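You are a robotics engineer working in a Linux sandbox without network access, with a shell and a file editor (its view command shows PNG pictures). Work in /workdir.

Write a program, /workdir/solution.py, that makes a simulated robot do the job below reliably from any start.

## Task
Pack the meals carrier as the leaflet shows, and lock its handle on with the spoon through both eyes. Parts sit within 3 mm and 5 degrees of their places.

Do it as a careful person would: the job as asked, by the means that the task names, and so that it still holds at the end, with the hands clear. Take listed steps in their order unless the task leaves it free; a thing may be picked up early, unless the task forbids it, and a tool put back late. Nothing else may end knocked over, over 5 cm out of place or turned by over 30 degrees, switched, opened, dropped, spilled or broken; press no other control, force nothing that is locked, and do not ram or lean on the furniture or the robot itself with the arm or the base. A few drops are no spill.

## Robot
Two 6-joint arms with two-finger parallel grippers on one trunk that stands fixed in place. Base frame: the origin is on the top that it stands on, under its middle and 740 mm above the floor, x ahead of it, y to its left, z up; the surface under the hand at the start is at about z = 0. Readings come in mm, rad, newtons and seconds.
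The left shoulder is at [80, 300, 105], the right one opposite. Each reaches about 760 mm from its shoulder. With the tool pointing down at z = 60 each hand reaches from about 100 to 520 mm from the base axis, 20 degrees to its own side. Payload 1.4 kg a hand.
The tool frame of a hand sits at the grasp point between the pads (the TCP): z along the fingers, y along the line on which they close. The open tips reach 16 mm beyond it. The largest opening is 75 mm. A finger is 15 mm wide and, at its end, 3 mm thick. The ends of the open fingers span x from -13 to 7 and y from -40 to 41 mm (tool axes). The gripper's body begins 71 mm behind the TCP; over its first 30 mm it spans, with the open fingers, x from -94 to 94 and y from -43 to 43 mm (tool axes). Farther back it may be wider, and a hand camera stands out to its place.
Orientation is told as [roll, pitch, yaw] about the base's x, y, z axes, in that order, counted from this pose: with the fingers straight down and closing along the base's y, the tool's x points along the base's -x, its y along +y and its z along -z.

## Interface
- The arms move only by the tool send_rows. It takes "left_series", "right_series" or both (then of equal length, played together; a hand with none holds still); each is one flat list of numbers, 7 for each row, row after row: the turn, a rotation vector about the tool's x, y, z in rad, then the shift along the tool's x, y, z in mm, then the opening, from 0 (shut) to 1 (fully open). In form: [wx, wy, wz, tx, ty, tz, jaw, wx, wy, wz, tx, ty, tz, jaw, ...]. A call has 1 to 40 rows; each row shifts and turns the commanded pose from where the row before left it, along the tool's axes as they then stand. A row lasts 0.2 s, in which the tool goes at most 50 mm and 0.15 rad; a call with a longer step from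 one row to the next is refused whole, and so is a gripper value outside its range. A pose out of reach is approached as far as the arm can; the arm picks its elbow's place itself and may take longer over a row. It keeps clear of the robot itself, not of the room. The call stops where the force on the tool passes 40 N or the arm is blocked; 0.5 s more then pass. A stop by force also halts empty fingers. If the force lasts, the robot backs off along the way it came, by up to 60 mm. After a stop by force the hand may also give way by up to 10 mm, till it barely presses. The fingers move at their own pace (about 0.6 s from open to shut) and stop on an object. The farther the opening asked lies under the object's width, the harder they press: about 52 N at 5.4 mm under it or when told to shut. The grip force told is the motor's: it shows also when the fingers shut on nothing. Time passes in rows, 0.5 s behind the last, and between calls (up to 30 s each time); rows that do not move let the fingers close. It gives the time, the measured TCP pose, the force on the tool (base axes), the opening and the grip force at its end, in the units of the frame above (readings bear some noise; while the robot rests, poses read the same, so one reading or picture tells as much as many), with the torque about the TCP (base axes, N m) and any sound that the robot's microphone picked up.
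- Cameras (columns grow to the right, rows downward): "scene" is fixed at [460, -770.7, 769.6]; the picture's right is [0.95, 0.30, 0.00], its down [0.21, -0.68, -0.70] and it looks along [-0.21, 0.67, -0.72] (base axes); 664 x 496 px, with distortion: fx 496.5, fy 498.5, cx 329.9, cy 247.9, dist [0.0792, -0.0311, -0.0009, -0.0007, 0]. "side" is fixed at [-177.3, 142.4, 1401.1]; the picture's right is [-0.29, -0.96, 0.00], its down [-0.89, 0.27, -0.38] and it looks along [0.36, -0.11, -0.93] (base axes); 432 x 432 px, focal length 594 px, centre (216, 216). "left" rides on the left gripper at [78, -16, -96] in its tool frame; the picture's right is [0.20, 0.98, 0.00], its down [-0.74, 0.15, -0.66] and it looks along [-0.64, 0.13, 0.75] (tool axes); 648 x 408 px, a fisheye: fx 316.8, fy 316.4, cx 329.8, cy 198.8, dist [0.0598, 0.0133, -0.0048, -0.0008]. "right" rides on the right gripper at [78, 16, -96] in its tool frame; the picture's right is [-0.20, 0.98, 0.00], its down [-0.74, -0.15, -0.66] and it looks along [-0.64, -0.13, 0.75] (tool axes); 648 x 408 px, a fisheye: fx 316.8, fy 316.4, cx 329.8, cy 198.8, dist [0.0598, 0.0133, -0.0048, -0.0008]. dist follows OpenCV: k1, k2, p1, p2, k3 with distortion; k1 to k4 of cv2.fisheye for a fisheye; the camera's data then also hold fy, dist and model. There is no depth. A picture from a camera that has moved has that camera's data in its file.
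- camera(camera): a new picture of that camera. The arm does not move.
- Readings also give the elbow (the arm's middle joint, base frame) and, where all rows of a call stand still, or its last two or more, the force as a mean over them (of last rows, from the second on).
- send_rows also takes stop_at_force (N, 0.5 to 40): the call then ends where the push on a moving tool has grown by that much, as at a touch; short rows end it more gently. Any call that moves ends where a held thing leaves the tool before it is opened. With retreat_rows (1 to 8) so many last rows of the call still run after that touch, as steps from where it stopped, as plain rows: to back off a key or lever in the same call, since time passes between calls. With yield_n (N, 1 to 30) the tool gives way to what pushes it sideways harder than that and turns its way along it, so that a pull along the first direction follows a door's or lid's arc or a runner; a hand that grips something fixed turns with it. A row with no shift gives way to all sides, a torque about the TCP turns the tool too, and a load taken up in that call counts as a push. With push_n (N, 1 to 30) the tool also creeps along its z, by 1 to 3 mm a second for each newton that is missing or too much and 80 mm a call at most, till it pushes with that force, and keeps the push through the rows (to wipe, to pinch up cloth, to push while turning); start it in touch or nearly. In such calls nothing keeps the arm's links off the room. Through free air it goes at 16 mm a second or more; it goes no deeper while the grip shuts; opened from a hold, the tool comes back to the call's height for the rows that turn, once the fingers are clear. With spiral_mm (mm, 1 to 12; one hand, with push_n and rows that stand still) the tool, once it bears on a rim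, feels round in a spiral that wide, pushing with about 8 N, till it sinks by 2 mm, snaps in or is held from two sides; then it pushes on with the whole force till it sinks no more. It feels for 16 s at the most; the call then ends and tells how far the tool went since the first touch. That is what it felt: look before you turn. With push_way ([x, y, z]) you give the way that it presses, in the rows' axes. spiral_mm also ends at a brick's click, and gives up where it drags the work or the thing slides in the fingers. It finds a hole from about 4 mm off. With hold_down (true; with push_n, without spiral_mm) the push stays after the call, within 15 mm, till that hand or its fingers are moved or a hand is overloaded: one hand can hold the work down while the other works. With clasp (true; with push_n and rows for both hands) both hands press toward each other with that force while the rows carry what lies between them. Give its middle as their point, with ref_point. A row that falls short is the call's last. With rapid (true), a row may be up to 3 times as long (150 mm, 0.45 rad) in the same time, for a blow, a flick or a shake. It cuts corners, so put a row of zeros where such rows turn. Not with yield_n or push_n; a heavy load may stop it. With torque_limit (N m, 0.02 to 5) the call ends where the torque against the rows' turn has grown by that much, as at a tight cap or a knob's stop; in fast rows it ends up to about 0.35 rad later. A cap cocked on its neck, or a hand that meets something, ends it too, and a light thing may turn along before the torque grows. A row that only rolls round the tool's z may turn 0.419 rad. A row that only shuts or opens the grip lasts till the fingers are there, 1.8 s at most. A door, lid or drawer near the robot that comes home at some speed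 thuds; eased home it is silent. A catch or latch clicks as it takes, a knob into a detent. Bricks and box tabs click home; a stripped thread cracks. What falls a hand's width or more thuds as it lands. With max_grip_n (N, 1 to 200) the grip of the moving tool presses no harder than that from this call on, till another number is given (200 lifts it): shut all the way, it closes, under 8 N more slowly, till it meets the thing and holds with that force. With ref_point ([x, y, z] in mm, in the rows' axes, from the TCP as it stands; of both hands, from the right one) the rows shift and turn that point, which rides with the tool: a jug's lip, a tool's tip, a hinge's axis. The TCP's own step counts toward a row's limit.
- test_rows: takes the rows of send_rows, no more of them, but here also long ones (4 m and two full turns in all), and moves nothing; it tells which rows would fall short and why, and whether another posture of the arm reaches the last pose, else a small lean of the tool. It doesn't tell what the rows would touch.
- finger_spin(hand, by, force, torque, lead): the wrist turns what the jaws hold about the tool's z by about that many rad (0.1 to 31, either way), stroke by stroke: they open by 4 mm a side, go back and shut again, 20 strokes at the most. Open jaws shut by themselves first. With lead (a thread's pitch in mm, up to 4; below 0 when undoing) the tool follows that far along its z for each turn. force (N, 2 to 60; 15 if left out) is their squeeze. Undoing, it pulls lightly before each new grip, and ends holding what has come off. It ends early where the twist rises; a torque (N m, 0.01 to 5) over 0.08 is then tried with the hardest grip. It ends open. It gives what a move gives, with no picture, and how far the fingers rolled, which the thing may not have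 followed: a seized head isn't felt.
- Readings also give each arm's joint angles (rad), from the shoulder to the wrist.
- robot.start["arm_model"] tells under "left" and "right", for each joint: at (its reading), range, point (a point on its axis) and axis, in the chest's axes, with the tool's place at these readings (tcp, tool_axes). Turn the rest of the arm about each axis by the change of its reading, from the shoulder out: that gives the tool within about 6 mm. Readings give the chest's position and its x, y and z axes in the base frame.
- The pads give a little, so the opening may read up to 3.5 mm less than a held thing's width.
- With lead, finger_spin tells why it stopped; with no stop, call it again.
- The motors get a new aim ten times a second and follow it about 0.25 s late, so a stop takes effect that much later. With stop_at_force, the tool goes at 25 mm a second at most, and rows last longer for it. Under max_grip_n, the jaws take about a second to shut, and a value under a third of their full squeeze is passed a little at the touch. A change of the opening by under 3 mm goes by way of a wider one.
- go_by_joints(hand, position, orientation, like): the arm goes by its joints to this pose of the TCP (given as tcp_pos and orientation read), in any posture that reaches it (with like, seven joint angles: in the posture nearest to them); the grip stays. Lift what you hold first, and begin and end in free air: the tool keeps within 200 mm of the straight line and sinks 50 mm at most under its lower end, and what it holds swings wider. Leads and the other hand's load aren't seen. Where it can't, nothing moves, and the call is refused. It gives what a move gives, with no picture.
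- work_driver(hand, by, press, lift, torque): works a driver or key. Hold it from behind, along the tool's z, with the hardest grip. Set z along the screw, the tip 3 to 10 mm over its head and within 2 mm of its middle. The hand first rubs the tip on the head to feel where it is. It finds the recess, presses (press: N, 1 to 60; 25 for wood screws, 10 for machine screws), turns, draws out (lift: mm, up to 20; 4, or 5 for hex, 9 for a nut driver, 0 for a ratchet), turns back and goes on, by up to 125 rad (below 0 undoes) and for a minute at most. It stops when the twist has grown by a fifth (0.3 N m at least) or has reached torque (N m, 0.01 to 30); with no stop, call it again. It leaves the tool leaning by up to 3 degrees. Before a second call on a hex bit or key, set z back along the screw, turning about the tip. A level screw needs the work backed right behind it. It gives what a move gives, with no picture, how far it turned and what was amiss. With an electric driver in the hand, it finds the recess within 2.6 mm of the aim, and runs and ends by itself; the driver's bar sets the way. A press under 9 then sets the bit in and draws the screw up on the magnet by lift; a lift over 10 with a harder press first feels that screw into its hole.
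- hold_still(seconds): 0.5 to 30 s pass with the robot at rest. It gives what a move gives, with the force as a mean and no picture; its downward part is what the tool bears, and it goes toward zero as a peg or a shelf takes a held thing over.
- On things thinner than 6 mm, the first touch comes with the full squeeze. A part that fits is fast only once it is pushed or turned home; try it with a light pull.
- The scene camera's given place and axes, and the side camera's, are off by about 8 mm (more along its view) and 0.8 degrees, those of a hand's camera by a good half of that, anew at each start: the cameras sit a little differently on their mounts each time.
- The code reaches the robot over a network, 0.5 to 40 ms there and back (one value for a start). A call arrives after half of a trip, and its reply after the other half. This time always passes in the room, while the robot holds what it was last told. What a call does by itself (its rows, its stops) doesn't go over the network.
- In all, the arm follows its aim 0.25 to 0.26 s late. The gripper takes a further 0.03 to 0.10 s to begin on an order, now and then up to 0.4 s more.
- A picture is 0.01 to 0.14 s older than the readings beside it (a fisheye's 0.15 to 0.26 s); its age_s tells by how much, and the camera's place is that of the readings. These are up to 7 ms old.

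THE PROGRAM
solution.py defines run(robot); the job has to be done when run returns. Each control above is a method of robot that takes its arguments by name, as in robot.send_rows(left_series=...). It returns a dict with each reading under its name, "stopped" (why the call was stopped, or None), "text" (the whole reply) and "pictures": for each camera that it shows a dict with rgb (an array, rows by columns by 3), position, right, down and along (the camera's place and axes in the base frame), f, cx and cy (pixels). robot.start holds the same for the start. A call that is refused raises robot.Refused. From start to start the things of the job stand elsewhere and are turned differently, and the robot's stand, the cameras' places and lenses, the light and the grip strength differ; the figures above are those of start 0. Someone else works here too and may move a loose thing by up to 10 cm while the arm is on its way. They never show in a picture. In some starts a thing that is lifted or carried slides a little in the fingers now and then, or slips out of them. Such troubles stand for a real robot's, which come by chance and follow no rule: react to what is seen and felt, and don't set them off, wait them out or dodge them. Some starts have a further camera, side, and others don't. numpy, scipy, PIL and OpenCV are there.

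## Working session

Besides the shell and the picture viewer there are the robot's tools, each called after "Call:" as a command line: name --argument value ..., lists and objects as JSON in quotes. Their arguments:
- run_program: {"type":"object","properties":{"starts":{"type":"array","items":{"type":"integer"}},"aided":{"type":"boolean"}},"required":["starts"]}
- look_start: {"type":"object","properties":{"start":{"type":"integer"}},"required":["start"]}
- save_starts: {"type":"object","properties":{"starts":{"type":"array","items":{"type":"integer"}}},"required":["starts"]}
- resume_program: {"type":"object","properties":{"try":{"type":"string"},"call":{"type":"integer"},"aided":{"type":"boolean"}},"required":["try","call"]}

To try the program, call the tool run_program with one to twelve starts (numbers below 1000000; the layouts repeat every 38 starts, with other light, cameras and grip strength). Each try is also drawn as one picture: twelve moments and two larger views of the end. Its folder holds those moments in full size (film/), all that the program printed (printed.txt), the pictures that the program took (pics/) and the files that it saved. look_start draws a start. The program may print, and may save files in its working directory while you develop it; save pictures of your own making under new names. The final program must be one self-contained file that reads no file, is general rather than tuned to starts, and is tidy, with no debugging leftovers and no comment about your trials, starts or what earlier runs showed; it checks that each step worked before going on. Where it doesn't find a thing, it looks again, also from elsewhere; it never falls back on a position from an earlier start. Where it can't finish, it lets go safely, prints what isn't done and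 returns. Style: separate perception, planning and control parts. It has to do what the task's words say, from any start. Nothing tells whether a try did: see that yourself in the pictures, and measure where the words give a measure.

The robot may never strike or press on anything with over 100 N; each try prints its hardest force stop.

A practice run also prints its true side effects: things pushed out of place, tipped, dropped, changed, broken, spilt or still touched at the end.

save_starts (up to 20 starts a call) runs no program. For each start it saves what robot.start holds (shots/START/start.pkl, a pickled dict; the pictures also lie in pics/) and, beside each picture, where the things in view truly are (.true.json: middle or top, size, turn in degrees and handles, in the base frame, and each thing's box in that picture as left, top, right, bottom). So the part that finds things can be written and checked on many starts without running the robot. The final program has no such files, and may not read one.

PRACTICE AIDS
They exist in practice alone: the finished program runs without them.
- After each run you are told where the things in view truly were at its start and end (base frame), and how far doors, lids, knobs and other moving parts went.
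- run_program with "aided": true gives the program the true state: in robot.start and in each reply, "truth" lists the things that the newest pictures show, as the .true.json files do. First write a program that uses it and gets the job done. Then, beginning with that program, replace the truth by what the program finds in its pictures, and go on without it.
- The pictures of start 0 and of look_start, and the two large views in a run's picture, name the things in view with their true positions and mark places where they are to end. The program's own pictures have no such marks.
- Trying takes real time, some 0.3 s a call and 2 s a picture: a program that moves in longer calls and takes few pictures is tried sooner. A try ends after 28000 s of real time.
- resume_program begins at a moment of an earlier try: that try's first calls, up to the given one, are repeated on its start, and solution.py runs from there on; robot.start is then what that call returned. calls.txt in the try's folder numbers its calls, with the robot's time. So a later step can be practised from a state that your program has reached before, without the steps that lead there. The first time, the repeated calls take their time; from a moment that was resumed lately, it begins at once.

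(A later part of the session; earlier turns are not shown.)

```bash
cd /workdir && cat src/70_job.py dev/devtools.py dev/aided.py dev/lib.py dev/mont.py dev/truth.py dev/sites.py dev/exp.py
```

```text
# =============================================================================
# The job
# =============================================================================

SURVEY = np.array([HOME, (1.04, -0.43, 1.69, 1.42, 2.09, -1.95), (0.27, -0.2, 1.42, 1.43, 1.3, 1.32),
                   (-0.21, -0.27, 1.51, 1.39, 0.67, 1.46), (-0.22, -0.57, 1.52, 1.42, 1.44, 1.94),
                   (0.06, -0.63, 1.34, 1.41, 1.89, 1.51)])


class Packer:
    def __init__(self, robot):
        self.robot = robot
        self.belief = Belief(read_arms(robot.start))
        self.arms = {hand: Arm(robot, self.belief, hand) for hand in HANDS}
        self.latest = {}

    # ---- looking ----

    def snap(self, hand):
        picture = Picture(self.robot.camera(camera=hand)["pictures"][hand])
        self.latest[hand] = View(hand, picture, self.belief.readings)
        return self.latest[hand]

    def look(self, hand, *names):
        """Take a picture and tell whether it shows all of these things where they are believed to be."""
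        view = self.snap(hand)
        return all([observe(self.belief, view, name) for name in names])

    def survey(self):
        views = []
        for hand in HANDS:
            self.rise(hand)
        for hand, arm in self.arms.items():
            for q in SURVEY:
                arm.follow(np.linspace(arm.aim, q, 40)[1:])
                arm.anchor()
                views.append(self.snap(hand))
            arm.follow(np.linspace(arm.aim, HOME, 40)[1:])
        map_table(self.belief, views)
        self.belief.widen_lane()

    # ---- moving ----

    def rise(self, hand):
        """Lift a hand above everything, the gripper's body going straight up while it leans outward."""
        arm, body = self.arms[hand], shift(-20, 0, -90)
        start = arm.tool @ body
        axis = unit(np.cross(start[:3, 3] - arm_base(hand), UP))
        lean = 0.6 - (np.pi - tilt_of(start))
        top = pose(rot(lean * axis) @ start[:3, :3], (*start[:2, 3], 365)) @ inverse(body)
        arm.follow(np.linspace(arm.aim, solve_joints(hand, top), 20)[1:], rest=0)

    def travel(self, hand, q):
        arm = self.arms[hand]
        if np.abs(q - self.belief.joints[hand]).max() > 0.02:
            arm.trim = np.zeros(6)
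            arm.follow(Space(self.belief, hand).path(q))
        arm.anchor()

    def reach(self, hand, tool):
        self.travel(hand, self.belief.joints_for(hand, tool))

    def tool_for(self, name, T):
        """The tool's pose at which the part in its fingers has this pose."""
        return T @ inverse(self.belief.local[name])

    def carry(self, name, poses, pace=STEADY, rest=2):
        self.arms[self.belief.parent[name]].glide([self.tool_for(name, T) for T in poses], pace, rest)

    def poise(self, name, T, point=(0, 0, 0), tolerance=0.5):
        self.carry(name, [T])
        self.arms[self.belief.parent[name]].settle(self.tool_for(name, T), apply(self.belief.local[name], point), tolerance)

    # ---- picking ----

    def pick(self, name, place=None):
        belief = self.belief
        for _ in range(4):
            transfer = plan_transfer(belief, name, place)
            if transfer is None:
                raise Setback(f"no hand can bring the {name} there")
            hand, grasp, arm = transfer.hand, transfer.grasp, self.arms[transfer.hand]
            planned = belief.pose(name)
            above, grip = (inverse(planned) @ T @ grasp.grip for T in transfer.pick)
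            self.travel(OTHER[hand], HOME)
            arm.opening = FULL_GAP
            self.reach(hand, planned @ above)
            if not self.look(hand, name):
                self.refind(name)
            elif gap_between(planned, belief.pose(name))[0] < 12:
                break
        else:
            raise Setback(f"the {name} is not where it was seen")
        arm.set_opening(grasp.opening)
        arm.glide([belief.pose(name) @ shift(z=38) @ grip])
        arm.settle(belief.pose(name) @ shift(z=38) @ grip, tolerance=2)
        arm.glide([belief.pose(name) @ shift(z=3) @ grip])
        self.look(hand, name)
        arm.glide([belief.pose(name) @ grip])
        arm.settle(belief.pose(name) @ grip, tolerance=0.8)
        arm.set_opening(grasp.width + 7)
        gap = arm.set_opening(0)
        print(name, hand, "gap", gap)  # DEV
        belief.attach(name, hand)
        admit_disturbance(belief, name)
        arm.bearing, arm.trim = True, np.zeros(6)
        arm.glide([shift(z=(above - grip)[2, 3]) @ arm.tool])
        if not self.look(hand, name):
            raise Setback(f"the {name} is not in the fingers")
        return transfer

    def let_go(self, name, grasp, parent):
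        arm = self.arms[self.belief.parent[name]]
        arm.bearing = False
        arm.follow([arm.posture], GENTLE)
        self.belief.attach(name, parent)
        arm.set_opening(grasp.width + 10)
        self.belief.loosen(name, (2, 2, 3, 0.04, 0.04, 0.03))

    def set_down(self, name, place, grasp):
        belief, hand = self.belief, self.belief.parent[name]
        way, _ = Space(belief, hand).best_way(table_ways(name, place), inverse(belief.local[name]), [])
        self.reach(hand, self.tool_for(name, way[0]))
        self.poise(name, shift(z=12) @ way[-1], tolerance=1.5)
        self.look(hand, name)
        self.carry(name, [shift(z=-2) @ way[-1]], GENTLE)
        self.let_go(name, grasp, None)
        T = belief.pose(name)
        belief.put(name, pose(rot_z(yaw_of(T)), (*T[:2, 3], 0)), on_table(4, 0.04))
        self.arms[hand].set_opening(grasp.opening)
        self.arms[hand].glide([shift(z=way[0][2, 3]) @ self.arms[hand].tool])
        self.look(hand, name)

    def watch(self, name, way):
        """Bring the free hand's camera to where it sees the part's seat."""
        belief, hand = self.belief, self.belief.parent[name]
        postures = [belief.joints_for(hand, self.tool_for(name, T)) for T in way]
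        scene = belief.imagine(**{hand: postures[-1]})
        space = Space(scene, OTHER[hand])
        space.keep_off(postures + [belief.joints[hand]])
        point = belief.pose("frame")[:3, 3] + (SEAT_HEIGHT[name] + 25) * UP
        self.travel(OTHER[hand], viewpoint(space, self.latest[hand].picture, name, point,
                                           unlike=[scene.pose(hand + " camera")[:3, 3]]))

    def pack(self, name):
        belief = self.belief
        transfer = self.pick(name)
        hand, arm = transfer.hand, self.arms[transfer.hand]
        grip = inverse(belief.local[name])
        way, _ = Space(belief, hand).best_way(seat_ways(name, belief.pose("frame"), grip), grip, ["empty tin"] if name == "cup" else [])
        if way is None:
            raise Setback("no way")
        stops = [inverse(belief.pose("frame")) @ T for T in way]
        self.reach(hand, self.tool_for(name, way[0]))
        self.watch(name, way)

        def both():
            for eye in (hand, OTHER[hand]):
                self.look(eye, name, "frame")

        def at(T):
            return belief.pose("frame") @ T

        belief.loosen(name, (0.5, 0.5, 0.5, 0.01, 0.01, 0.005))
        belief.loosen("frame", on_table(1, 0.01))
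        both()
        self.poise(name, at(stops[0]), tolerance=1)
        seat = stops[-1]
        if name == "spoon":
            tip = (SPOON_TIP, 0, SPOON_TOP)
            for x in (STRAP_OUTSIDE + 5, -STRAP_INSIDE + 8):
                T = seat @ shift(x - SPOON_TIP - SPOON_SEAT)
                self.poise(name, at(T), tip)
                both()
                self.poise(name, at(T), tip)
                self.carry(name, [at(T @ shift(-24))], GENTLE, rest=0)
            self.poise(name, at(seat))
        elif name == "handle":
            T = shift(z=STRAP_TOP + 3 - SEAT_HEIGHT[name]) @ seat
            self.poise(name, at(T))
            both()
            self.poise(name, at(T))
            self.carry(name, [at(shift(z=-1) @ seat)], GENTLE)
        else:
            self.carry(name, [at(T) for T in stops[1:-1]] + [at(shift(z=12) @ seat)])
            both()
            self.poise(name, at(shift(z=9) @ seat))
            self.carry(name, [at(shift(z=-1) @ seat)], GENTLE)
        belief.loosen(name, (0.5, 0.5, 0.5, 0.01, 0.01, 0.005))
        belief.loosen("frame", on_table(1, 0.01))
        both()
        self.let_go(name, transfer.grasp, "frame")
        arm.glide([shift(z=28) @ arm.tool])
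        both()
        DEV.seated(self, name)  # DEV


def run(robot):
    packer = Packer(robot)
    packer.survey()
    site = plan_frame_site(packer.belief)
    transfer = packer.pick("frame", site)
    packer.set_down("frame", site, transfer.grasp)
    for name in PACKING_ORDER:
        packer.pack(name)
    for hand in HANDS:
        packer.travel(hand, HOME)
import pickle,time
np.set_printoptions(precision=2,suppress=True,linewidth=170)
TRUE={'frame':'carrier frame','rice tin':'boiled rice tin','dal tin':'dal tin','curry tin':'chicken curry tin','empty tin':'empty tin','cup':'pickle cup','lid':'carrier lid','handle':'carrier handle','spoon':'locking spoon','rest':'spoon rest','leaflet':'leaflet'}
def true_pose(t): return pose(rot_z(np.radians(t['yaw'])),(*t['centre'][:2],0))
def true_belief(T):
    b=Belief({h:(HOME,75.) for h in HANDS})
    for n,k in TRUE.items():
        if k in T: b.put(n,true_pose(T[k]),on_table(1))
    if T: b.widen_lane()
    return b
import os,traceback,sys
def ps(T): return '[%.1f %.1f %.1f | %.1f %.1f y%.1f]'%(*T[:3,3],*np.degrees(T[:2,2]),np.degrees(yaw_of(T)))
class DEV:
    truth={};n=0;t=0;ims={};log=[];quiet=False;sl=[];save=True;calls=0
    def site(rank,F,t,c): print('site (%d,%d,%d) rank %.1f %s %s'%(*F[:2,3],np.degrees(yaw_of(F)),rank,t.hand[0],c.round(1)))
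    def reply(arm,r):
        DEV.t=r['t'];DEV.log.append((r['t'],arm.hand,arm.aim.copy(),arm.belief.joints[arm.hand].copy(),r[arm.hand+'_force'],r[arm.hand+'_finger_gap'],arm.belief.held_by(arm.hand)))
        ex={k:v for k,v in r.items() if k not in DEV.keys and 'mean' not in k and 'allow a turn' not in k}
        if ex or r['stopped']: print('  REPLY t=%.1f'%r['t'],r['stopped'],ex)
    def settle(arm,w,miss): DEV.sl.append('%.1f'%miss)
    def fit(b,v,n,f):
        if DEV.quiet: return
        if DEV.sl: print('   settle',*DEV.sl);DEV.sl=[]
        k=getattr(v.picture,'k',-1)
        if not f.count: print('   #%d %s %s nofit'%(k,v.hand[0],n));return
        d=log_pose(inverse(f.expected)@f.pose);T=b.pose(v.hand+' camera')@f.pose
        rel=ps(inverse(b.pose('frame'))@T) if n!='frame' and 'frame' in b.parent and np.linalg.norm((T-b.pose('frame'))[:2,3])<(200 if n=='spoon' else 30) else 'W'+ps(T)
        print('   #%d %s %-9s n%d sup %.2f z%.1f d %.1f/%.1f'%(k,v.hand[0],n,f.count,f.support,f.surprise,np.linalg.norm(d[:3]),np.degrees(np.linalg.norm(d[3:]))),rel)
        if not hasattr(v.picture,'im'): v.picture.im=cv2.resize(v.picture.rgb,None,fx=2,fy=2,interpolation=cv2.INTER_CUBIC)
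        for p,h in zip(v.picture.project(apply(f.pose,f.dbg[0])),f.dbg[-1]): cv2.circle(v.picture.im,tuple(np.rint(p*2+.5).astype(int).tolist()),1,(255,255,0) if h>.5 else (255,0,255),-1)
        if DEV.save: cv2.imwrite('v%03d.jpg'%k,v.picture.im[...,::-1])
    def seated(p,n):
        t,f=DEV.truth.get(TRUE[n]),DEV.truth.get(TRUE['frame'])
        print('SEATED',n,'t=%.0f'%DEV.t,ps(p.belief.local[n]),t and ('true',apply(inverse(true_pose(f)),t['centre']).round(1),t.get('tilt'),t.get('foot_top_z'),f['centre'],f['yaw']))
class Spy:
    def __init__(s,r): s.r=r;s.start=r.start;s.Refused=r.Refused
    def __getattr__(s,k):
        def f(**a):
            DEV.calls+=1;o=getattr(s.r,k)(**a)
            for t in o.get('truth') or []: DEV.truth[t['name']]=t
            if k=='camera': DEV.pic=o['pictures'][a['camera']]
            return o
        return f
if 'Packer' in globals():
    _snap=Packer.snap
    def snap(s,h):
        v=_snap(s,h);v.picture.k=DEV.n
        pickle.dump(dict(hand=h,pic=DEV.pic,readings=v.readings,belief=s.belief.__dict__,truth=DEV.truth,t=DEV.t),open('s%03d.pkl'%DEV.n,'wb'));DEV.n+=1
        return v
    Packer.snap=snap
    _pack=Packer.pack
    def checkpoint(s,n):
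        print('== %s call %d t=%.0f'%(n,DEV.calls,DEV.t))
        pickle.dump((s.belief.__dict__,{h:{k:v for k,v in a.__dict__.items() if k not in('robot','belief')} for h,a in s.arms.items()},DEV.pic,DEV.calls,DEV.n,DEV.truth,DEV.keys),open('ck_%s.pkl'%n.split()[0],'wb'))
    def pack(s,n):
        checkpoint(s,n);return _pack(s,n)
    Packer.pack=pack
    def restore(robot,path):
        B,A,pic,DEV.calls,DEV.n,DEV.truth,DEV.keys=pickle.load(open(path,'rb'))
        robot.start=pickle.load(open('/workdir/shots/0/start.pkl','rb'));p=Packer(robot);p.belief.__dict__.update(B)
        for h in HANDS: p.arms[h].__dict__.update(A[h]);p.latest[h]=View(h,Picture(pic),p.belief.readings)
        DEV.pic=pic;return p
    _run=run
    def run(robot):
        DEV.keys=set(robot.start)|{'stopped','text','truth','pictures'}
        for t in robot.start.get('truth') or []: DEV.truth[t['name']]=t
        t0=time.time()
        try: _run(Spy(robot))
        except Exception: print('EXC',[(f.name,f.lineno) for f in traceback.extract_tb(sys.exc_info()[2])],repr(sys.exc_info()[1]))
        pickle.dump(DEV.log,open('log.pkl','wb'));print('END t=%.0f real %.0f cpu %.0f pics %d calls %d'%(DEV.t,time.time()-t0,time.process_time(),DEV.n,DEV.calls))
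def map_table(b,views):
    now=b.readings;DEV.quiet=True
    for n,k in TRUE.items(): b.put(n,true_pose(DEV.truth[k]),on_table(4,.03 if SHAPES[n].symmetry else 0))
    for v in views:
        b.track(v.readings);observe_fingers(b,v)
        for n in ('dal tin','curry tin','rice tin','empty tin','leaflet','frame','lid','cup','handle','rest','spoon'): observe(b,v,n)
    b.track(now);DEV.quiet=False
    for h in HANDS: print(h,(b.errors[h][:6]*1000).round(),log_pose(inverse(camera_mount(h))@b.local[h+' camera'])*[1,1,1,1e3,1e3,1e3])
    print([(n,round(float(gap_between(true_pose(DEV.truth[k]),b.pose(n))[0]),1)) for n,k in TRUE.items()])
def refind(s,n):
    s.robot.camera(camera='scene');print('refind',n,DEV.truth[TRUE[n]]['centre']);s.belief.put(n,true_pose(DEV.truth[TRUE[n]]),on_table(4,.03 if SHAPES[n].symmetry else 0))
Packer.refind=refind
import glob,pickle,time,sys
for f in sorted(glob.glob('/workdir/src/*.py'))+['/workdir/dev/mont.py','/workdir/dev/truth.py','/workdir/dev/devtools.py']: exec(compile(open(f).read(),f,'exec'))
np.set_printoptions(precision=2,suppress=True,linewidth=170)
import numpy as np,cv2
def mont(ims,name,cols=3,labels=None,scale=1):
    H=max(i.shape[0] for i in ims);W=max(i.shape[1] for i in ims);out=[]
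    for k,im in enumerate(ims):
        o=np.zeros((H,W,3),np.uint8);o[:im.shape[0],:im.shape[1]]=im if im.ndim==3 else im[...,None]
        if scale!=1:o=cv2.resize(o,None,fx=scale,fy=scale,interpolation=cv2.INTER_CUBIC if scale>1 else cv2.INTER_AREA)
        if labels is not None: cv2.putText(o,str(labels[k]),(4,16),0,.5,(255,255,0),1,cv2.LINE_AA)
        out.append(o)
    while len(out)%cols: out.append(out[0]*0)
    cv2.imwrite('/workdir/dev/'+name,np.vstack([np.hstack(out[k:k+cols]) for k in range(0,len(out),cols)])[...,::-1])
import json,glob
def truth(i):
    T={}
    for f in glob.glob(f'/workdir/shots/{i}/pics/*.true.json'):
        for t in json.load(open(f))['things']: T[t['name']]=t
    return T
from lib import *
class DEV:
    L=[]
    def site(rank,F,t,c): DEV.L.append((rank+np.linalg.norm(c),'(%d,%d,%d) rank %.1f %s lean %d lift %d %s'%(*F[:2,3],np.degrees(yaw_of(F)),rank,t.hand[0],round(180-np.degrees(tilt_of(t.grasp.grip))),t.pick[0][2,3],c.round(1))))
import lib;lib.DEV=DEV
for i in eval(sys.argv[1]):
    b=true_belief(truth(i));DEV.L=[];t=time.time();plan_frame_site(b)
    print(i,min(DEV.L)[1] if DEV.L else None,len(DEV.L),'%.0fs'%(time.time()-t),flush=True)
def _run(robot):
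    p=Packer(robot);h='right';arm=p.arms[h];p.rise(h)
    q=solve_joints(h,pose(rot_y(-.5)@FINGERS_DOWN,(400,-300,170)));arm.follow(np.linspace(arm.aim,q,20)[1:]);arm.anchor()
    def seq(name,f,n=16,show=False):
        P=[]
        for k in range(n):
            r=robot.send_rows(right_series=[float(x) for row in f(k) for x in row]);P.append([*r['right_tcp_pos'],*np.array(r['right_orientation'])*1e3,r['t']])
        P=np.array(P);print(name,'sd',P[:,:6].std(0),'step',np.diff(P[:,:6],axis=0).std(0))
        if show: print((P[:,:3]-(400,-300,170)).T.round(1))
    Z=[0,0,0,0,0,0,1];m=lambda d:[0,0,0,0,0,d,1];w=lambda a:[0,a,0,0,0,0,1]
    seq('tiny1',lambda k:[m(.02*(-1)**k),Z],show=True)
    seq('5back',lambda k:[m(5),m(-5),Z],show=True)
    seq('rotback',lambda k:[w(.01),w(-.01),Z],show=True)
    seq('bigrot',lambda k:[w(-.1),w(.1),Z,Z] if k%4==0 else [m(.02),m(-.02)],show=True)
    seq('big',lambda k:[m(-45),m(45),Z,Z] if k%4==0 else [m(.02),m(-.02)],show=True)
    seq('jaw3',lambda k:[[0]*6+[.7+.3*(-1)**k]]*3,show=True)
    DEV.log.clear()
    for k in range(120): arm._send([q+RNG.normal(size=6)*.005]*2)
```

View /workdir/start0/pics/000_scene.png

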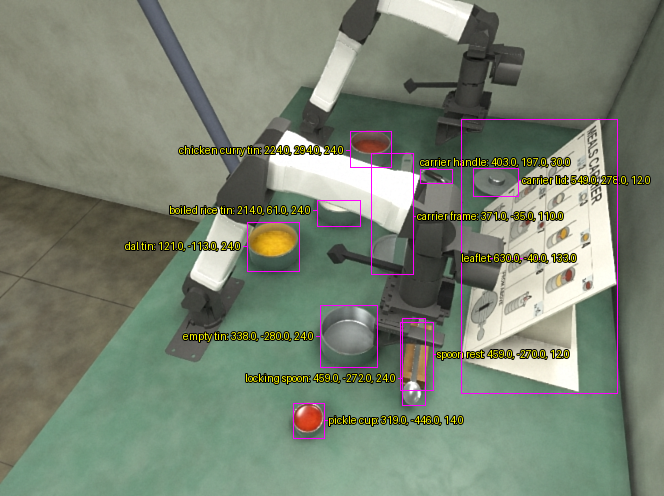

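```bash
cd /workdir && ls runs/009_start37 | head -30; ls runs/009_start37/film; cat runs/009_start37/printed.txt | head -230; cat shots/0/pics/000_scene.true.json | head -c 2500
```

```text
calls.txt
ck_cup.pkl
ck_curry.pkl
ck_dal.pkl
ck_empty.pkl
ck_handle.pkl
ck_lid.pkl
ck_rice.pkl
ck_spoon.pkl
film
film.png
log.pkl
pics
printed.txt
s000.pkl
s001.pkl
s002.pkl
s003.pkl
s004.pkl
s005.pkl
s006.pkl
s007.pkl
s008.pkl
s009.pkl
s010.pkl
s011.pkl
s012.pkl
s013.pkl
s014.pkl
s015.pkl
00_0s.png
01_26s.png
02_54s.png
03_105s.png
04_133s.png
05_169s.png
06_200s.png
07_251s.png
08_314s.png
09_387s.png
10_482s.png
11_580s.png
left [ -3.   0.  -5. -82. -24.  18.] [ 4.52  0.79  3.29 -2.82  9.35  9.87]
right [  2.   1.  -0. -45.   9. -65.] [-0.1   1.55  0.25 -5.22 -3.07 -3.45]
[('frame', 0.6), ('rice tin', 1.5), ('dal tin', 1.3), ('curry tin', 2.0), ('empty tin', 1.3), ('cup', 0.5), ('lid', 0.8), ('handle', 1.0), ('spoon', 1.3), ('rest', 0.5), ('leaflet', 0.2)]
site (300,100,64) rank 0.5 l [0.2 2.3 0.7 0.9 0.3 2.5 0.4 0.8 0.4]
site (255,115,70) rank 0.8 l [0.2 2.4 0.7 1.2 0.4 2.5 0.4 0.6 0.5]
site (270,70,66) rank 0.8 l [0.2 2.  0.3 1.2 0.3 2.6 0.4 0.4 0.8]
site (300,145,67) rank 0.9 l [ 0.2  2.3  1.2  1.2  0.9  2.4  0.4 10.   0.4]
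site (210,100,75) rank 1.0 l [0.2 1.7 0.8 1.  0.3 2.6 0.8 0.6 0.8]
   #12 l frame     n73 sup 0.82 z1.5 d 0.6/0.1 W[149.1 87.1 0.3 | 0.1 0.1 y28.4]
   settle 1.6
   #13 l frame     n126 sup 0.81 z2.2 d 1.7/0.2 W[150.1 86.2 1.3 | -0.1 0.1 y28.3]
frame left gap 2.8
   settle 1.4 1.0 0.6
   #14 l frame     n92 sup 0.91 z0.1 d 0.3/0.2 W[146.4 87.1 75.3 | 0.2 -0.2 y28.2]
   settle 5.4 1.2
   #15 l frame     n92 sup 0.92 z0.6 d 0.2/0.1 W[299.2 100.8 11.5 | -0.1 -0.0 y64.5]
   #16 l frame     n68 sup 0.80 z0.6 d 1.1/0.1 W[302.2 99.3 0.1 | 0.0 0.1 y64.7]
== rice tin call 55 t=122
   #17 r rice tin  n126 sup 0.72 z3.2 d 5.7/0.4 W[191.7 274.9 2.5 | 0.3 -0.1 y-102.8]
   settle 3.9 1.0
   #18 r rice tin  n140 sup 0.84 z2.4 d 0.8/0.3 W[196.5 274.6 0.4 | 0.1 -0.3 y-102.9]
rice tin right gap 4.2
   settle 1.0 2.3 2.5 1.6 0.9 0.4
   #19 r rice tin  n51 sup 0.79 z0.6 d 1.6/0.5 W[198.1 279.0 78.1 | -0.2 -1.1 y-103.2]
   #20 r rice tin  n55 sup 0.73 z0.6 d 0.2/0.3 W[214.0 144.4 83.9 | -0.3 -1.4 y-175.0]
   #20 r frame     n263 sup 0.84 z1.1 d 0.9/0.2 W[302.6 100.6 0.5 | 0.1 -0.1 y64.6]
   #21 l frame     n218 sup 0.80 z2.5 d 2.5/0.5 W[300.2 99.8 -0.1 | 0.1 0.3 y64.2]
   settle 7.7 1.8 1.3 1.0
   #22 r rice tin  n55 sup 0.81 z0.7 d 0.1/0.1 [1.6 3.2 18.6 | -0.2 -0.1 y119.8]
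   #22 r frame     n86 sup 0.85 z3.0 d 2.5/0.2 W[304.4 99.8 0.8 | -0.1 -0.1 y64.3]
   #23 l rice tin  n131 sup 0.82 z6.8 d 3.0/0.1 [-0.2 7.8 19.1 | -0.1 -0.1 y120.0]
   #23 l frame     n141 sup 0.88 z3.7 d 1.0/0.2 W[303.7 99.8 -0.2 | -0.1 0.1 y64.5]
   settle 4.2 0.9 0.7 1.0 0.4
   #24 r rice tin  n49 sup 0.84 z1.7 d 0.9/0.1 [2.2 -0.7 4.8 | -0.2 0.1 y120.2]
   #24 r frame     n75 sup 0.83 z1.8 d 1.6/0.1 W[301.7 100.4 0.5 | 0.1 -0.0 y64.6]
   #25 l rice tin  n132 sup 0.86 z2.5 d 1.1/0.2 [1.2 -1.5 4.7 | 0.1 0.1 y120.2]
   #25 l frame     n120 sup 0.83 z5.8 d 2.1/0.1 W[303.6 99.7 -0.2 | 0.0 0.0 y64.6]
   #26 r rice tin  n109 sup 0.74 z1.6 d 3.4/0.8 [-0.2 1.8 5.5 | 0.3 -0.1 y120.2]
   #26 r frame     n67 sup 0.84 z2.2 d 0.8/0.1 W[302.5 99.5 0.6 | 0.1 0.1 y64.6]
   #27 l rice tin  n136 sup 0.85 z3.1 d 1.5/0.0 [0.8 0.2 4.6 | 0.3 -0.2 y120.2]
   #27 l frame     n123 sup 0.82 z1.8 d 0.4/0.1 W[303.3 99.7 -0.0 | 0.1 0.0 y64.5]
SEATED rice tin t=178 [0.6 0.6 4.9 | 0.3 -0.1 y120.2] ('true', array([ 0.9,  0.4, 29. ]), 0, [5.0, 52.0], [303.0, 99.0, 110.0], 65.0)
== dal tin call 97 t=178
   #28 r dal tin   n148 sup 0.76 z2.4 d 2.1/0.2 W[208.5 -100.3 0.9 | -0.2 0.1 y-171.1]
   settle 0.6
   #29 r dal tin   n130 sup 0.90 z2.1 d 0.8/0.1 W[206.7 -99.3 0.7 | 0.1 0.1 y-171.0]
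dal tin right gap 3.1
   settle 1.3 0.4
   #30 r dal tin   n110 sup 0.77 z0.3 d 0.9/0.4 W[206.8 -99.0 77.1 | -0.5 0.0 y-170.9]
   #31 r dal tin   n110 sup 0.73 z0.4 d 0.2/0.2 W[212.2 142.9 79.0 | -0.2 -0.3 y-155.1]
   #31 r frame     n92 sup 0.88 z1.0 d 4.5/3.6 W[304.4 95.2 0.0 | -0.1 0.1 y68.1]
   #32 l dal tin   n73 sup 0.73 z2.0 d 1.9/0.1 W[210.2 143.5 79.8 | -0.2 -0.2 y-155.0]
   #32 l frame     n153 sup 0.86 z1.4 d 0.6/0.2 W[303.6 96.6 -0.2 | -0.1 0.1 y68.4]
   settle 1.0
   #33 r dal tin   n72 sup 0.85 z0.7 d 0.2/0.1 [0.8 -1.2 58.3 | -0.1 0.2 y139.8]
   #33 r frame     n76 sup 0.80 z1.2 d 0.2/0.2 W[303.4 96.3 0.0 | 0.1 -0.1 y68.3]
   #34 l dal tin   n116 sup 0.86 z1.5 d 0.5/0.0 [0.8 -0.7 58.3 | -0.1 0.3 y139.9]
   #34 l frame     n130 sup 0.86 z0.9 d 0.1/0.1 W[303.5 96.4 -0.1 | -0.0 0.1 y68.3]
   settle 1.3 0.6 1.2 1.2 1.7 1.7 1.4
   #35 r dal tin   n75 sup 0.78 z0.6 d 0.3/0.1 [0.6 0.4 46.9 | -0.1 0.1 y139.7]
   #35 r frame     n88 sup 0.69 z1.5 d 1.4/0.2 W[302.3 96.8 -0.1 | -0.1 -0.0 y68.5]
   #36 l dal tin   n114 sup 0.84 z2.4 d 1.2/0.1 [1.0 -2.2 47.2 | -0.2 0.0 y139.5]
   #36 l frame     n133 sup 0.87 z1.1 d 0.4/0.1 W[303.3 96.6 -0.1 | -0.0 0.0 y68.3]
   #37 r dal tin   n86 sup 0.76 z0.3 d 0.6/0.2 [-0.3 -0.8 46.4 | 0.2 0.1 y139.5]
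   #37 r frame     n79 sup 0.76 z1.0 d 0.7/0.0 W[302.8 96.1 -0.2 | -0.0 0.0 y68.3]
   #38 l dal tin   n118 sup 0.86 z1.2 d 0.5/0.1 [0.3 -1.1 47.1 | 0.0 0.0 y139.6]
   #38 l frame     n136 sup 0.88 z0.9 d 0.2/0.1 W[303.2 96.5 -0.0 | 0.0 0.0 y68.4]
SEATED dal tin t=231 [0.3 -1.0 46.9 | 0.0 0.1 y139.5] ('true', array([ 0.4, -0.9, 71. ]), 0, [47.0, 94.0], [303.0, 96.0, 110.0], 69.0)
== curry tin call 134 t=231
   #39 l curry tin n118 sup 0.89 z3.5 d 3.2/0.3 W[310.7 461.7 2.1 | -0.0 -0.2 y-11.8]
   settle 3.6 0.7
   #40 l curry tin n137 sup 0.69 z2.4 d 1.6/0.1 W[311.4 460.4 0.9 | 0.0 0.0 y-11.9]
curry tin left gap 3.7
   settle 1.0 1.5 1.5 2.3 0.8 1.2 0.7
   #41 l curry tin n116 sup 0.71 z0.8 d 2.8/1.1 W[309.9 459.9 79.2 | -0.2 -0.4 y-10.7]
   #42 l curry tin n117 sup 0.82 z0.3 d 0.1/0.1 W[211.9 132.2 117.5 | -0.8 0.7 y-111.6]
   #42 l frame     n161 sup 0.81 z2.2 d 2.9/0.3 W[302.8 94.0 1.8 | -0.3 0.2 y68.3]
   #43 r curry tin n141 sup 0.78 z1.6 d 1.3/0.3 W[210.4 133.4 115.5 | -0.5 0.7 y-111.4]
   #43 r frame     n170 sup 0.87 z1.8 d 1.1/0.3 W[301.2 96.7 -0.2 | 0.1 -0.1 y68.7]
   settle 3.9 1.8 1.4 0.6
   #44 l curry tin n117 sup 0.81 z0.6 d 0.1/0.1 [0.0 1.2 100.8 | -0.3 0.1 y-179.9]
   #44 l frame     n63 sup 0.88 z1.6 d 0.5/0.2 W[301.8 96.7 0.0 | 0.1 0.1 y68.6]
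   #45 r curry tin n139 sup 0.80 z2.5 d 1.7/0.2 [-0.5 2.9 100.5 | -0.4 -0.0 y-179.9]
   #45 r frame     n163 sup 0.83 z0.7 d 0.1/0.1 W[301.8 96.5 0.0 | 0.1 -0.0 y68.6]
   settle 2.0 1.1 0.9 0.7 0.7 0.4
   #46 l curry tin n116 sup 0.79 z0.2 d 0.1/0.0 [-0.5 -1.8 90.3 | 0.1 0.5 y-179.9]
   #46 l frame     n48 sup 0.94 z0.9 d 0.5/0.1 W[301.4 96.5 -0.1 | 0.1 0.1 y68.6]
   #47 r curry tin n138 sup 0.78 z0.7 d 0.5/0.1 [-0.5 -1.9 90.0 | -0.0 0.4 y-179.8]
   #47 r frame     n163 sup 0.82 z1.1 d 0.3/0.1 W[301.9 96.6 0.1 | 0.1 -0.1 y68.6]
   #48 l curry tin n143 sup 0.76 z0.5 d 0.7/0.8 [0.5 -1.6 89.6 | -0.3 -0.1 y-179.9]
   #48 l frame     n72 sup 0.91 z1.5 d 0.7/0.0 W[302.3 97.1 0.1 | -0.0 -0.0 y68.6]
   #49 r curry tin n155 sup 0.79 z1.6 d 0.5/0.1 [-0.4 -1.1 89.5 | -0.1 -0.1 y-179.9]
   #49 r frame     n162 sup 0.81 z0.8 d 0.1/0.1 W[302.0 96.6 -0.0 | 0.1 -0.1 y68.6]
SEATED curry tin t=293 [-0.2 -1.2 89.5 | -0.1 -0.1 y-179.9] ('true', array([ -0.6,  -1.3, 113. ]), 0, [89.0, 136.0], [303.0, 96.0, 110.0], 69.0)
== empty tin call 178 t=293
   #50 r empty tin n148 sup 0.94 z2.7 d 2.5/0.4 W[312.9 -325.4 1.3 | -0.1 0.3 y178.9]
   settle 1.7
   #51 r empty tin n132 sup 0.82 z1.7 d 0.6/0.1 W[312.3 -323.2 0.6 | 0.1 0.1 y179.0]
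empty tin right gap 1.8
   settle 1.1 1.1 1.0 1.9 0.8 0.5
   #52 r empty tin n114 sup 0.84 z0.4 d 1.4/0.6 W[311.1 -323.0 77.3 | 0.2 0.5 y178.5]
   #53 r empty tin n113 sup 0.79 z1.6 d 0.8/0.6 W[210.2 134.6 157.3 | -0.3 -1.0 y-121.8]
   #53 r frame     n80 sup 0.82 z0.8 d 0.6/0.3 W[302.5 96.6 -0.2 | 0.0 -0.0 y68.4]
   #54 l frame     n170 sup 0.89 z1.1 d 0.8/0.1 W[302.7 96.0 -0.6 | -0.1 -0.0 y68.3]
   settle 4.4 0.5
   #55 r empty tin n79 sup 0.64 z0.5 d 0.1/0.0 [0.2 1.3 137.4 | 0.5 0.3 y169.9]
   #55 r frame     n67 sup 0.94 z1.9 d 1.7/0.1 W[304.0 95.6 0.4 | -0.0 -0.1 y68.2]
   #56 l empty tin n108 sup 0.85 z1.6 d 0.8/0.1 [0.0 3.4 136.8 | 0.6 0.3 y170.0]
   #56 l frame     n151 sup 0.90 z0.4 d 0.1/0.0 W[302.7 95.9 -0.1 | 0.0 0.0 y68.4]
   settle 2.9 3.9 1.9 1.2 3.1 3.6 2.1
   #57 r empty tin n70 sup 0.63 z0.9 d 0.5/0.2 [0.1 0.4 131.8 | -0.5 0.0 y169.8]
   #57 r frame     n67 sup 0.91 z0.5 d 0.5/0.1 W[302.3 96.0 -0.2 | 0.1 0.1 y68.4]
   #58 l empty tin n113 sup 0.84 z1.8 d 0.7/0.3 [-0.3 -0.3 131.4 | -0.4 -0.2 y169.7]
   #58 l frame     n153 sup 0.92 z0.3 d 0.1/0.0 W[302.7 95.9 -0.0 | 0.0 0.0 y68.4]
   #59 r empty tin n89 sup 0.62 z0.8 d 1.6/1.0 [1.3 -0.5 130.7 | -1.2 0.7 y169.8]
   #59 r frame     n61 sup 0.97 z0.4 d 0.4/0.1 W[302.5 96.2 0.2 | -0.0 -0.1 y68.5]
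   #60 l empty tin n130 sup 0.81 z5.3 d 1.0/1.0 [0.8 -0.7 131.5 | -0.4 0.1 y169.8]
   #60 l frame     n152 sup 0.91 z0.7 d 0.1/0.1 W[302.8 95.9 -0.1 | -0.0 -0.0 y68.4]
SEATED empty tin t=351 [0.5 -0.5 131.1 | -0.7 0.3 y169.8] ('true', array([  0.,   0., 155.]), 0, [131.0, 178.0], [303.0, 96.0, 110.0], 69.0)
== cup call 220 t=351
   #61 l cup       n59 sup 0.73 z2.2 d 2.5/0.4 W[365.5 -49.2 0.6 | 0.1 0.3 y48.9]
   settle 4.2 1.4
   #62 l cup       n80 sup 0.79 z1.1 d 1.0/0.2 W[366.7 -47.9 0.6 | 0.0 0.2 y49.0]
cup left gap 46.3
   settle 3.7 0.8
   #63 l cup       n57 sup 0.81 z0.3 d 0.9/0.3 W[367.6 -47.0 75.3 | 0.4 -0.3 y49.0]
   #64 l cup       n58 sup 0.84 z1.6 d 1.5/0.9 [-0.8 1.6 239.6 | 0.4 -0.7 y-40.0]
   #64 l frame     n85 sup 0.86 z1.3 d 1.4/0.3 W[303.5 97.2 0.0 | -0.0 0.0 y68.6]
   #65 r frame     n163 sup 0.72 z3.1 d 3.9/0.5 W[299.3 96.8 -0.2 | 0.3 -0.1 y69.0]
   settle 1.3 0.9
   #66 l frame     n50 sup 0.86 z1.0 d 1.3/0.2 W[303.4 96.1 0.6 | -0.2 0.1 y68.8]
   #67 r cup       n36 sup 0.72 z0.4 d 0.3/0.1 [1.6 -0.7 143.4 | -0.3 0.3 y-39.8]
   #67 r frame     n140 sup 0.70 z0.8 d 0.1/0.1 W[302.6 96.7 -0.0 | 0.0 -0.1 y68.7]
   settle 1.4 1.0 0.6 1.6 0.6 0.3
   #68 l frame     n49 sup 0.81 z0.9 d 0.9/0.2 W[302.1 95.9 0.1 | -0.1 0.0 y68.5]
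   #69 r cup       n34 sup 0.76 z0.7 d 0.4/0.3 [-0.7 -3.4 136.5 | 0.0 0.5 y-39.8]
   #69 r frame     n138 sup 0.72 z1.5 d 0.6/0.2 W[302.4 96.6 0.1 | 0.0 -0.1 y68.7]
   #70 l cup       n42 sup 0.81 z1.3 d 1.3/2.8 [-1.0 -2.5 136.7 | -1.4 -1.8 y-39.7]
   #70 l frame     n51 sup 0.84 z1.9 d 1.3/0.1 W[303.0 96.4 1.0 | -0.1 0.0 y68.7]
   #71 r cup       n57 sup 0.72 z1.1 d 0.6/0.5 [-1.2 -1.7 135.5 | -1.1 -1.5 y-39.7]
   #71 r frame     n139 sup 0.69 z0.8 d 0.1/0.1 W[302.3 96.6 0.0 | 0.0 -0.1 y68.7]
SEATED cup t=400 [-1.2 -1.7 135.7 | -1.2 -1.5 y-39.7] ('true', array([ -2.1,  -2.9, 150. ]), 0, [136.0, 163.0], [303.0, 96.0, 110.0], 69.0)
== lid call 257 t=400
   #72 l lid       n73 sup 0.75 z1.0 d 0.3/0.1 W[519.5 411.7 0.0 | 0.0 0.1 y49.0]
   settle 4.1 1.2
   #73 l lid       n88 sup 0.94 z1.1 d 0.7/0.1 W[519.0 412.2 -0.2 | 0.1 0.0 y49.1]
lid left gap 36.6
   settle 1.2 2.0 0.7
   #74 l lid       n78 sup 0.93 z0.2 d 0.5/0.0 W[520.2 411.9 74.2 | 0.5 0.1 y49.2]
   #75 l lid       n78 sup 0.87 z0.1 d 0.0/0.0 [0.4 -2.5 239.9 | 0.3 0.7 y-69.8]
   #75 l frame     n87 sup 0.88 z0.8 d 0.7/0.1 W[302.8 96.5 -0.2 | 0.0 0.0 y68.7]
   #76 r lid       n78 sup 0.47 z1.5 d 1.1/0.4 [-0.2 -0.9 239.6 | 0.4 0.4 y-69.9]
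   #76 r frame     n180 sup 0.82 z1.4 d 1.8/0.2 W[301.0 96.4 -0.3 | 0.1 0.1 y68.8]
   settle 1.8 1.6 2.0 1.7 0.6
   #77 l lid       n77 sup 0.88 z0.4 d 0.1/0.0 [-0.4 -0.9 184.3 | 0.3 0.1 y-70.0]
   #77 l frame     n115 sup 0.80 z1.0 d 0.4/0.1 W[302.7 96.6 -0.2 | -0.0 0.1 y68.8]
   #78 r lid       n68 sup 0.89 z1.0 d 0.4/0.1 [-0.7 -0.8 184.3 | 0.2 0.1 y-70.0]
   #78 r frame     n135 sup 0.81 z0.9 d 0.2/0.1 W[302.6 96.7 0.1 | -0.1 0.0 y68.7]
   settle 1.5 0.7 0.4
   #79 l lid       n76 sup 0.87 z0.1 d 0.0/0.0 [-0.3 -0.8 174.3 | 0.3 0.8 y-70.0]
   #79 l frame     n120 sup 0.90 z0.7 d 0.7/0.2 W[302.5 96.0 0.1 | -0.0 0.1 y68.5]
   #80 r lid       n67 sup 0.85 z0.8 d 0.3/0.1 [0.4 -0.7 174.2 | 0.3 0.9 y-69.7]
   #80 r frame     n131 sup 0.81 z1.1 d 0.2/0.2 W[302.5 96.6 0.2 | -0.1 0.0 y68.7]
   #81 l lid       n100 sup 0.85 z0.7 d 1.1/1.2 [0.7 -0.7 173.4 | -0.0 -0.1 y-70.0]
   #81 l frame     n111 sup 0.85 z1.3 d 0.8/0.0 W[303.0 97.0 -0.1 | -0.0 -0.0 y68.6]
   #82 r lid       n86 sup 0.88 z0.7 d 0.3/0.1 [0.1 -0.6 173.3 | 0.1 -0.1 y-69.9]
   #82 r frame     n152 sup 0.77 z0.6 d 0.2/0.0 W[302.4 96.6 0.1 | -0.0 0.0 y68.6]
SEATED lid t=450 [0.1 -0.6 173.4 | 0.1 -0.1 y-69.9] ('true', array([  0.,   0., 185.]), 0, [173.0, 197.0], [303.0, 96.0, 110.0], 69.0)
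== handle call 295 t=450
   #83 l handle    n74 sup 0.97 z1.4 d 0.8/0.2 W[448.8 196.4 0.3 | 0.1 0.0 y-90.7]
   settle 4.1 0.5
   #84 l handle    n119 sup 0.94 z1.7 d 1.0/0.1 W[449.2 195.5 -0.4 | 0.1 0.1 y-90.9]
handle left gap 14.0
   settle 1.3 2.3 1.3 1.0 0.8
   #85 l handle    n123 sup 0.83 z0.1 d 0.5/0.4 W[449.1 196.1 73.8 | 0.7 -0.4 y-90.6]
   #86 l handle    n122 sup 0.89 z0.6 d 0.1/0.2 [-0.0 -1.2 240.8 | 0.1 0.2 y-179.6]
   #86 l frame     n125 sup 0.85 z1.1 d 1.2/0.1 W[301.6 96.0 -0.5 | 0.0 -0.0 y68.5]
   #87 r handle    n123 sup 0.52 z1.0 d 0.8/0.2 [1.2 -1.9 241.7 | 0.1 0.5 y-179.4]
   #87 r frame     n46 sup 0.82 z1.5 d 0.9/0.1 W[301.8 96.7 0.2 | 0.0 0.0 y68.7]
   settle 1.5 1.5 0.7 1.4 0.9 1.3 0.9 1.0 1.1 1.1
   #88 l handle    n122 sup 0.89 z0.6 d 0.1/0.0 [-1.3 1.4 225.4 | 0.1 -0.0 y-179.6]
   #88 l frame     n98 sup 0.87 z0.6 d 0.3/0.0 W[302.0 96.1 -0.1 | -0.0 0.0 y68.7]
   #89 r handle    n123 sup 0.66 z1.9 d 0.6/0.2 [-1.0 0.6 225.3 | 0.2 -0.0 y-179.7]
   #89 r frame     n34 sup 0.75 z1.2 d 0.3/0.1 W[301.9 96.5 0.0 | 0.0 0.0 y68.8]
   settle 1.9 1.4 0.4
   #90 l handle    n104 sup 0.87 z0.4 d 0.2/0.1 [1.5 -1.5 197.1 | -0.0 0.0 y179.9]
   #90 l frame     n142 sup 0.81 z1.3 d 1.0/0.1 W[302.6 96.9 -0.6 | 0.1 -0.0 y68.8]
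   #91 r handle    n104 sup 0.77 z1.2 d 0.4/0.2 [0.6 -1.0 197.3 | 0.1 0.3 y179.8]
   #91 r frame     n69 sup 0.75 z1.0 d 0.2/0.2 W[302.4 96.4 0.0 | -0.0 0.1 y68.6]
   #92 l handle    n95 sup 0.84 z0.7 d 0.7/1.2 [-0.4 -0.3 197.2 | 0.0 0.1 y-179.0]
   #92 l frame     n133 sup 0.78 z1.4 d 1.0/0.1 W[302.9 97.4 -0.2 | 0.0 -0.0 y68.7]
   #93 r handle    n102 sup 0.81 z1.3 d 0.4/0.2 [-1.3 -0.2 197.2 | 0.1 0.3 y-179.3]
   #93 r frame     n73 sup 0.72 z1.3 d 0.3/0.1 W[302.3 96.5 -0.2 | 0.0 0.1 y68.6]
SEATED handle t=503 [-1.1 -0.2 197.4 | 0.1 0.3 y-179.2] ('true', array([ -0.9,  -0.4, 227. ]), 0, [197.0, 257.0], [303.0, 96.0, 110.0], 69.0)
== spoon call 340 t=503
   #94 r spoon     n92 sup 0.90 z2.0 d 1.5/0.3 W[430.3 -204.8 0.9 | -0.2 -0.0 y-107.4]
   settle 1.0
   #95 r spoon     n92 sup 0.83 z1.2 d 0.8/0.2 W[429.6 -204.4 0.6 | -0.1 0.1 y-107.2]
spoon right gap 27.4
   settle 0.8
   #96 r spoon     n61 sup 0.75 z1.7 d 4.7/2.7 W[426.3 -208.0 75.0 | -2.1 1.1 y-107.1]
   #97 r spoon     n57 sup 0.70 z2.2 d 1.0/2.2 [-182.8 2.3 179.2 | 0.1 -2.2 y-179.9]
   #97 r frame     n101 sup 0.82 z0.5 d 0.2/0.2 W[302.5 96.6 0.2 | -0.1 0.0 y68.8]
   #98 l frame     n161 sup 0.75 z1.3 d 1.7/0.2 W[301.1 95.7 -0.6 | 0.2 -0.0 y68.6]
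   settle 1.7 1.8 0.1 1.6 1.5 0.4
   #99 r spoon     n59 sup 0.56 z1.7 d 0.7/0.8 [-168.2 -0.2 179.5 | 0.0 -0.9 y-179.9]
   #99 r frame     n96 sup 0.81 z1.7 d 1.8/0.3 W[303.9 95.2 0.1 | -0.1 0.0 y68.4]
   #100 l frame     n155 sup 0.74 z0.4 d 0.1/0.0 W[302.5 95.9 -0.1 | -0.0 -0.0 y68.6]
   settle 1.3 4.0 0.6 2.8 0.7 0.4 2.5 1.2 2.2 2.4 1.2 0.6 0.5
   #101 r spoon     n42 sup 0.74 z2.2 d 0.7/0.3 [-54.7 -0.6 179.8 | 0.3 0.1 y179.9]
   #101 r frame     n123 sup 0.92 z1.0 d 0.8/0.1 W[302.8 96.5 0.1 | -0.0 -0.1 y68.5]
   #102 l spoon     n49 sup 0.71 z2.6 d 1.6/0.3 [-54.1 0.0 178.9 | 0.2 0.4 y-179.9]
   #102 l frame     n151 sup 0.69 z0.7 d 0.3/0.0 W[302.8 95.9 0.0 | 0.0 -0.0 y68.6]
   settle 1.1 1.1 1.0 1.0 2.2 1.6 0.7 2.0 0.6 0.6 1.3 0.7 0.5
   #103 r spoon     n38 sup 0.54 z0.7 d 0.5/0.1 [-20.3 -0.3 179.6 | 0.2 0.4 y179.9]
   #103 r frame     n116 sup 0.87 z0.9 d 0.9/0.0 W[302.0 96.5 -0.4 | 0.0 0.0 y68.6]
   #104 l spoon     n62 sup 0.79 z2.7 d 2.2/0.5 [-18.6 -0.5 179.8 | -0.2 0.4 y-179.8]
   #104 l frame     n153 sup 0.75 z2.2 d 1.1/0.1 W[302.5 96.1 -0.1 | 0.1 -0.1 y68.6]
   #105 r spoon     n68 sup 0.57 z0.9 d 2.2/0.7 [-17.7 -0.9 178.1 | 0.2 -0.1 y-179.7]
   #105 r frame     n125 sup 0.79 z1.1 d 0.3/0.2 W[302.3 96.1 -0.3 | -0.0 0.2 y68.6]
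   #106 l spoon     n62 sup 0.74 z1.3 d 0.4/0.2 [-18.0 -1.2 178.6 | -0.0 -0.1 y-179.9]
   #106 l frame     n152 sup 0.74 z1.0 d 0.2/0.1 W[302.6 96.2 -0.0 | 0.1 -0.0 y68.6]
SEATED spoon t=574 [-17.9 -1.0 178.6 | 0.0 -0.1 y-179.8] ('true', array([-18. ,  -0.5, 201. ]), 0, [198.0, 205.0], [303.0, 96.0, 110.0], 69.0)
END t=580 real 749 cpu 74 pics 107 calls 405
{"time_s": 0.0, "things": [{"name": "carrier frame", "centre": [371.0, -35.0, 110.0], "size": [120.0, 112.0, 221.0], "yaw": 102.0, "tilt": 0, "foot_top_z": [0.0, 221.0], "box": [371, 153, 413, 274]}, {"name": "boiled rice tin", "centre": [214.0, 61.0, 24.0], "size": [104.0, 104.0, 47.0], "yaw": -127.0, "tilt": 0, "foot_top_z": [0.0, 47.0], "box": [317, 200, 360, 226]}, {"name": "dal tin", "centre": [121.0, -113.0, 24.0], "size": [104.0, 104.0, 47.0], "yaw": -22.0, "tilt": 0, "foot_top_z": [0.0, 47.0], "box": [247, 222, 299, 271]}, {"name": "chicken curry tin", "centre": [224.0, 294.0, 24.0], "size": [104.0, 104.0, 47.0], "yaw": -15.0, "tilt": 0, "foot_top_z": [0.0, 47.0], "box": [350, 131, 391, 167]}, {"name": "empty tin", "centre": [338.0, -280.0, 24.0], "size": [104.0, 104.0, 47.0], "yaw": -126.0, "tilt": 0, "foot_top_z": [0.0, 47.0], "box": [320, 305, 377, 367]}, {"name": "pickle cup", "centre": [319.0, -446.0, 14.0], "size": [48.0, 48.0, 27.0], "yaw": 176.0, "tilt": 0, "foot_top_z": [0.0, 27.0], "box": [293, 403, 324, 438]}, {"name": "carrier lid", "centre": [549.0, 278.0, 12.0], "size": [107.0, 107.0, 24.0], "yaw": 17.0, "tilt": 0, "foot_top_z": [0.0, 24.0], "box": [473, 168, 518, 196]}, {"name": "carrier handle", "centre": [403.0, 197.0, 30.0], "size": [140.0, 76.0, 60.0], "yaw": 65.0, "tilt": 0, "foot_top_z": [0.0, 60.0], "box": [420, 169, 452, 183]}, {"name": "locking spoon", "centre": [459.0, -272.0, 24.0], "size":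 [208.0, 29.0, 7.0], "yaw": -86.0, "tilt": 0, "foot_top_z": [20.0, 27.0], "box": [402, 318, 425, 405]}, {"name": "spoon rest", "centre": [459.0, -270.0, 12.0], "size": [120.0, 40.0, 24.0], "yaw": -86.0, "tilt": 0, "foot_top_z": [0.0, 24.0], "box": [400, 322, 433, 390]}, {"name": "leaflet", "centre": [630.0, -40.0, 133.0], "size": [420.0, 193.0, 265.0], "yaw": -90.0, "tilt": 0, "foot_top_z": [0.0, 265.0], "box": [461, 119, 617, 393]}]}
```

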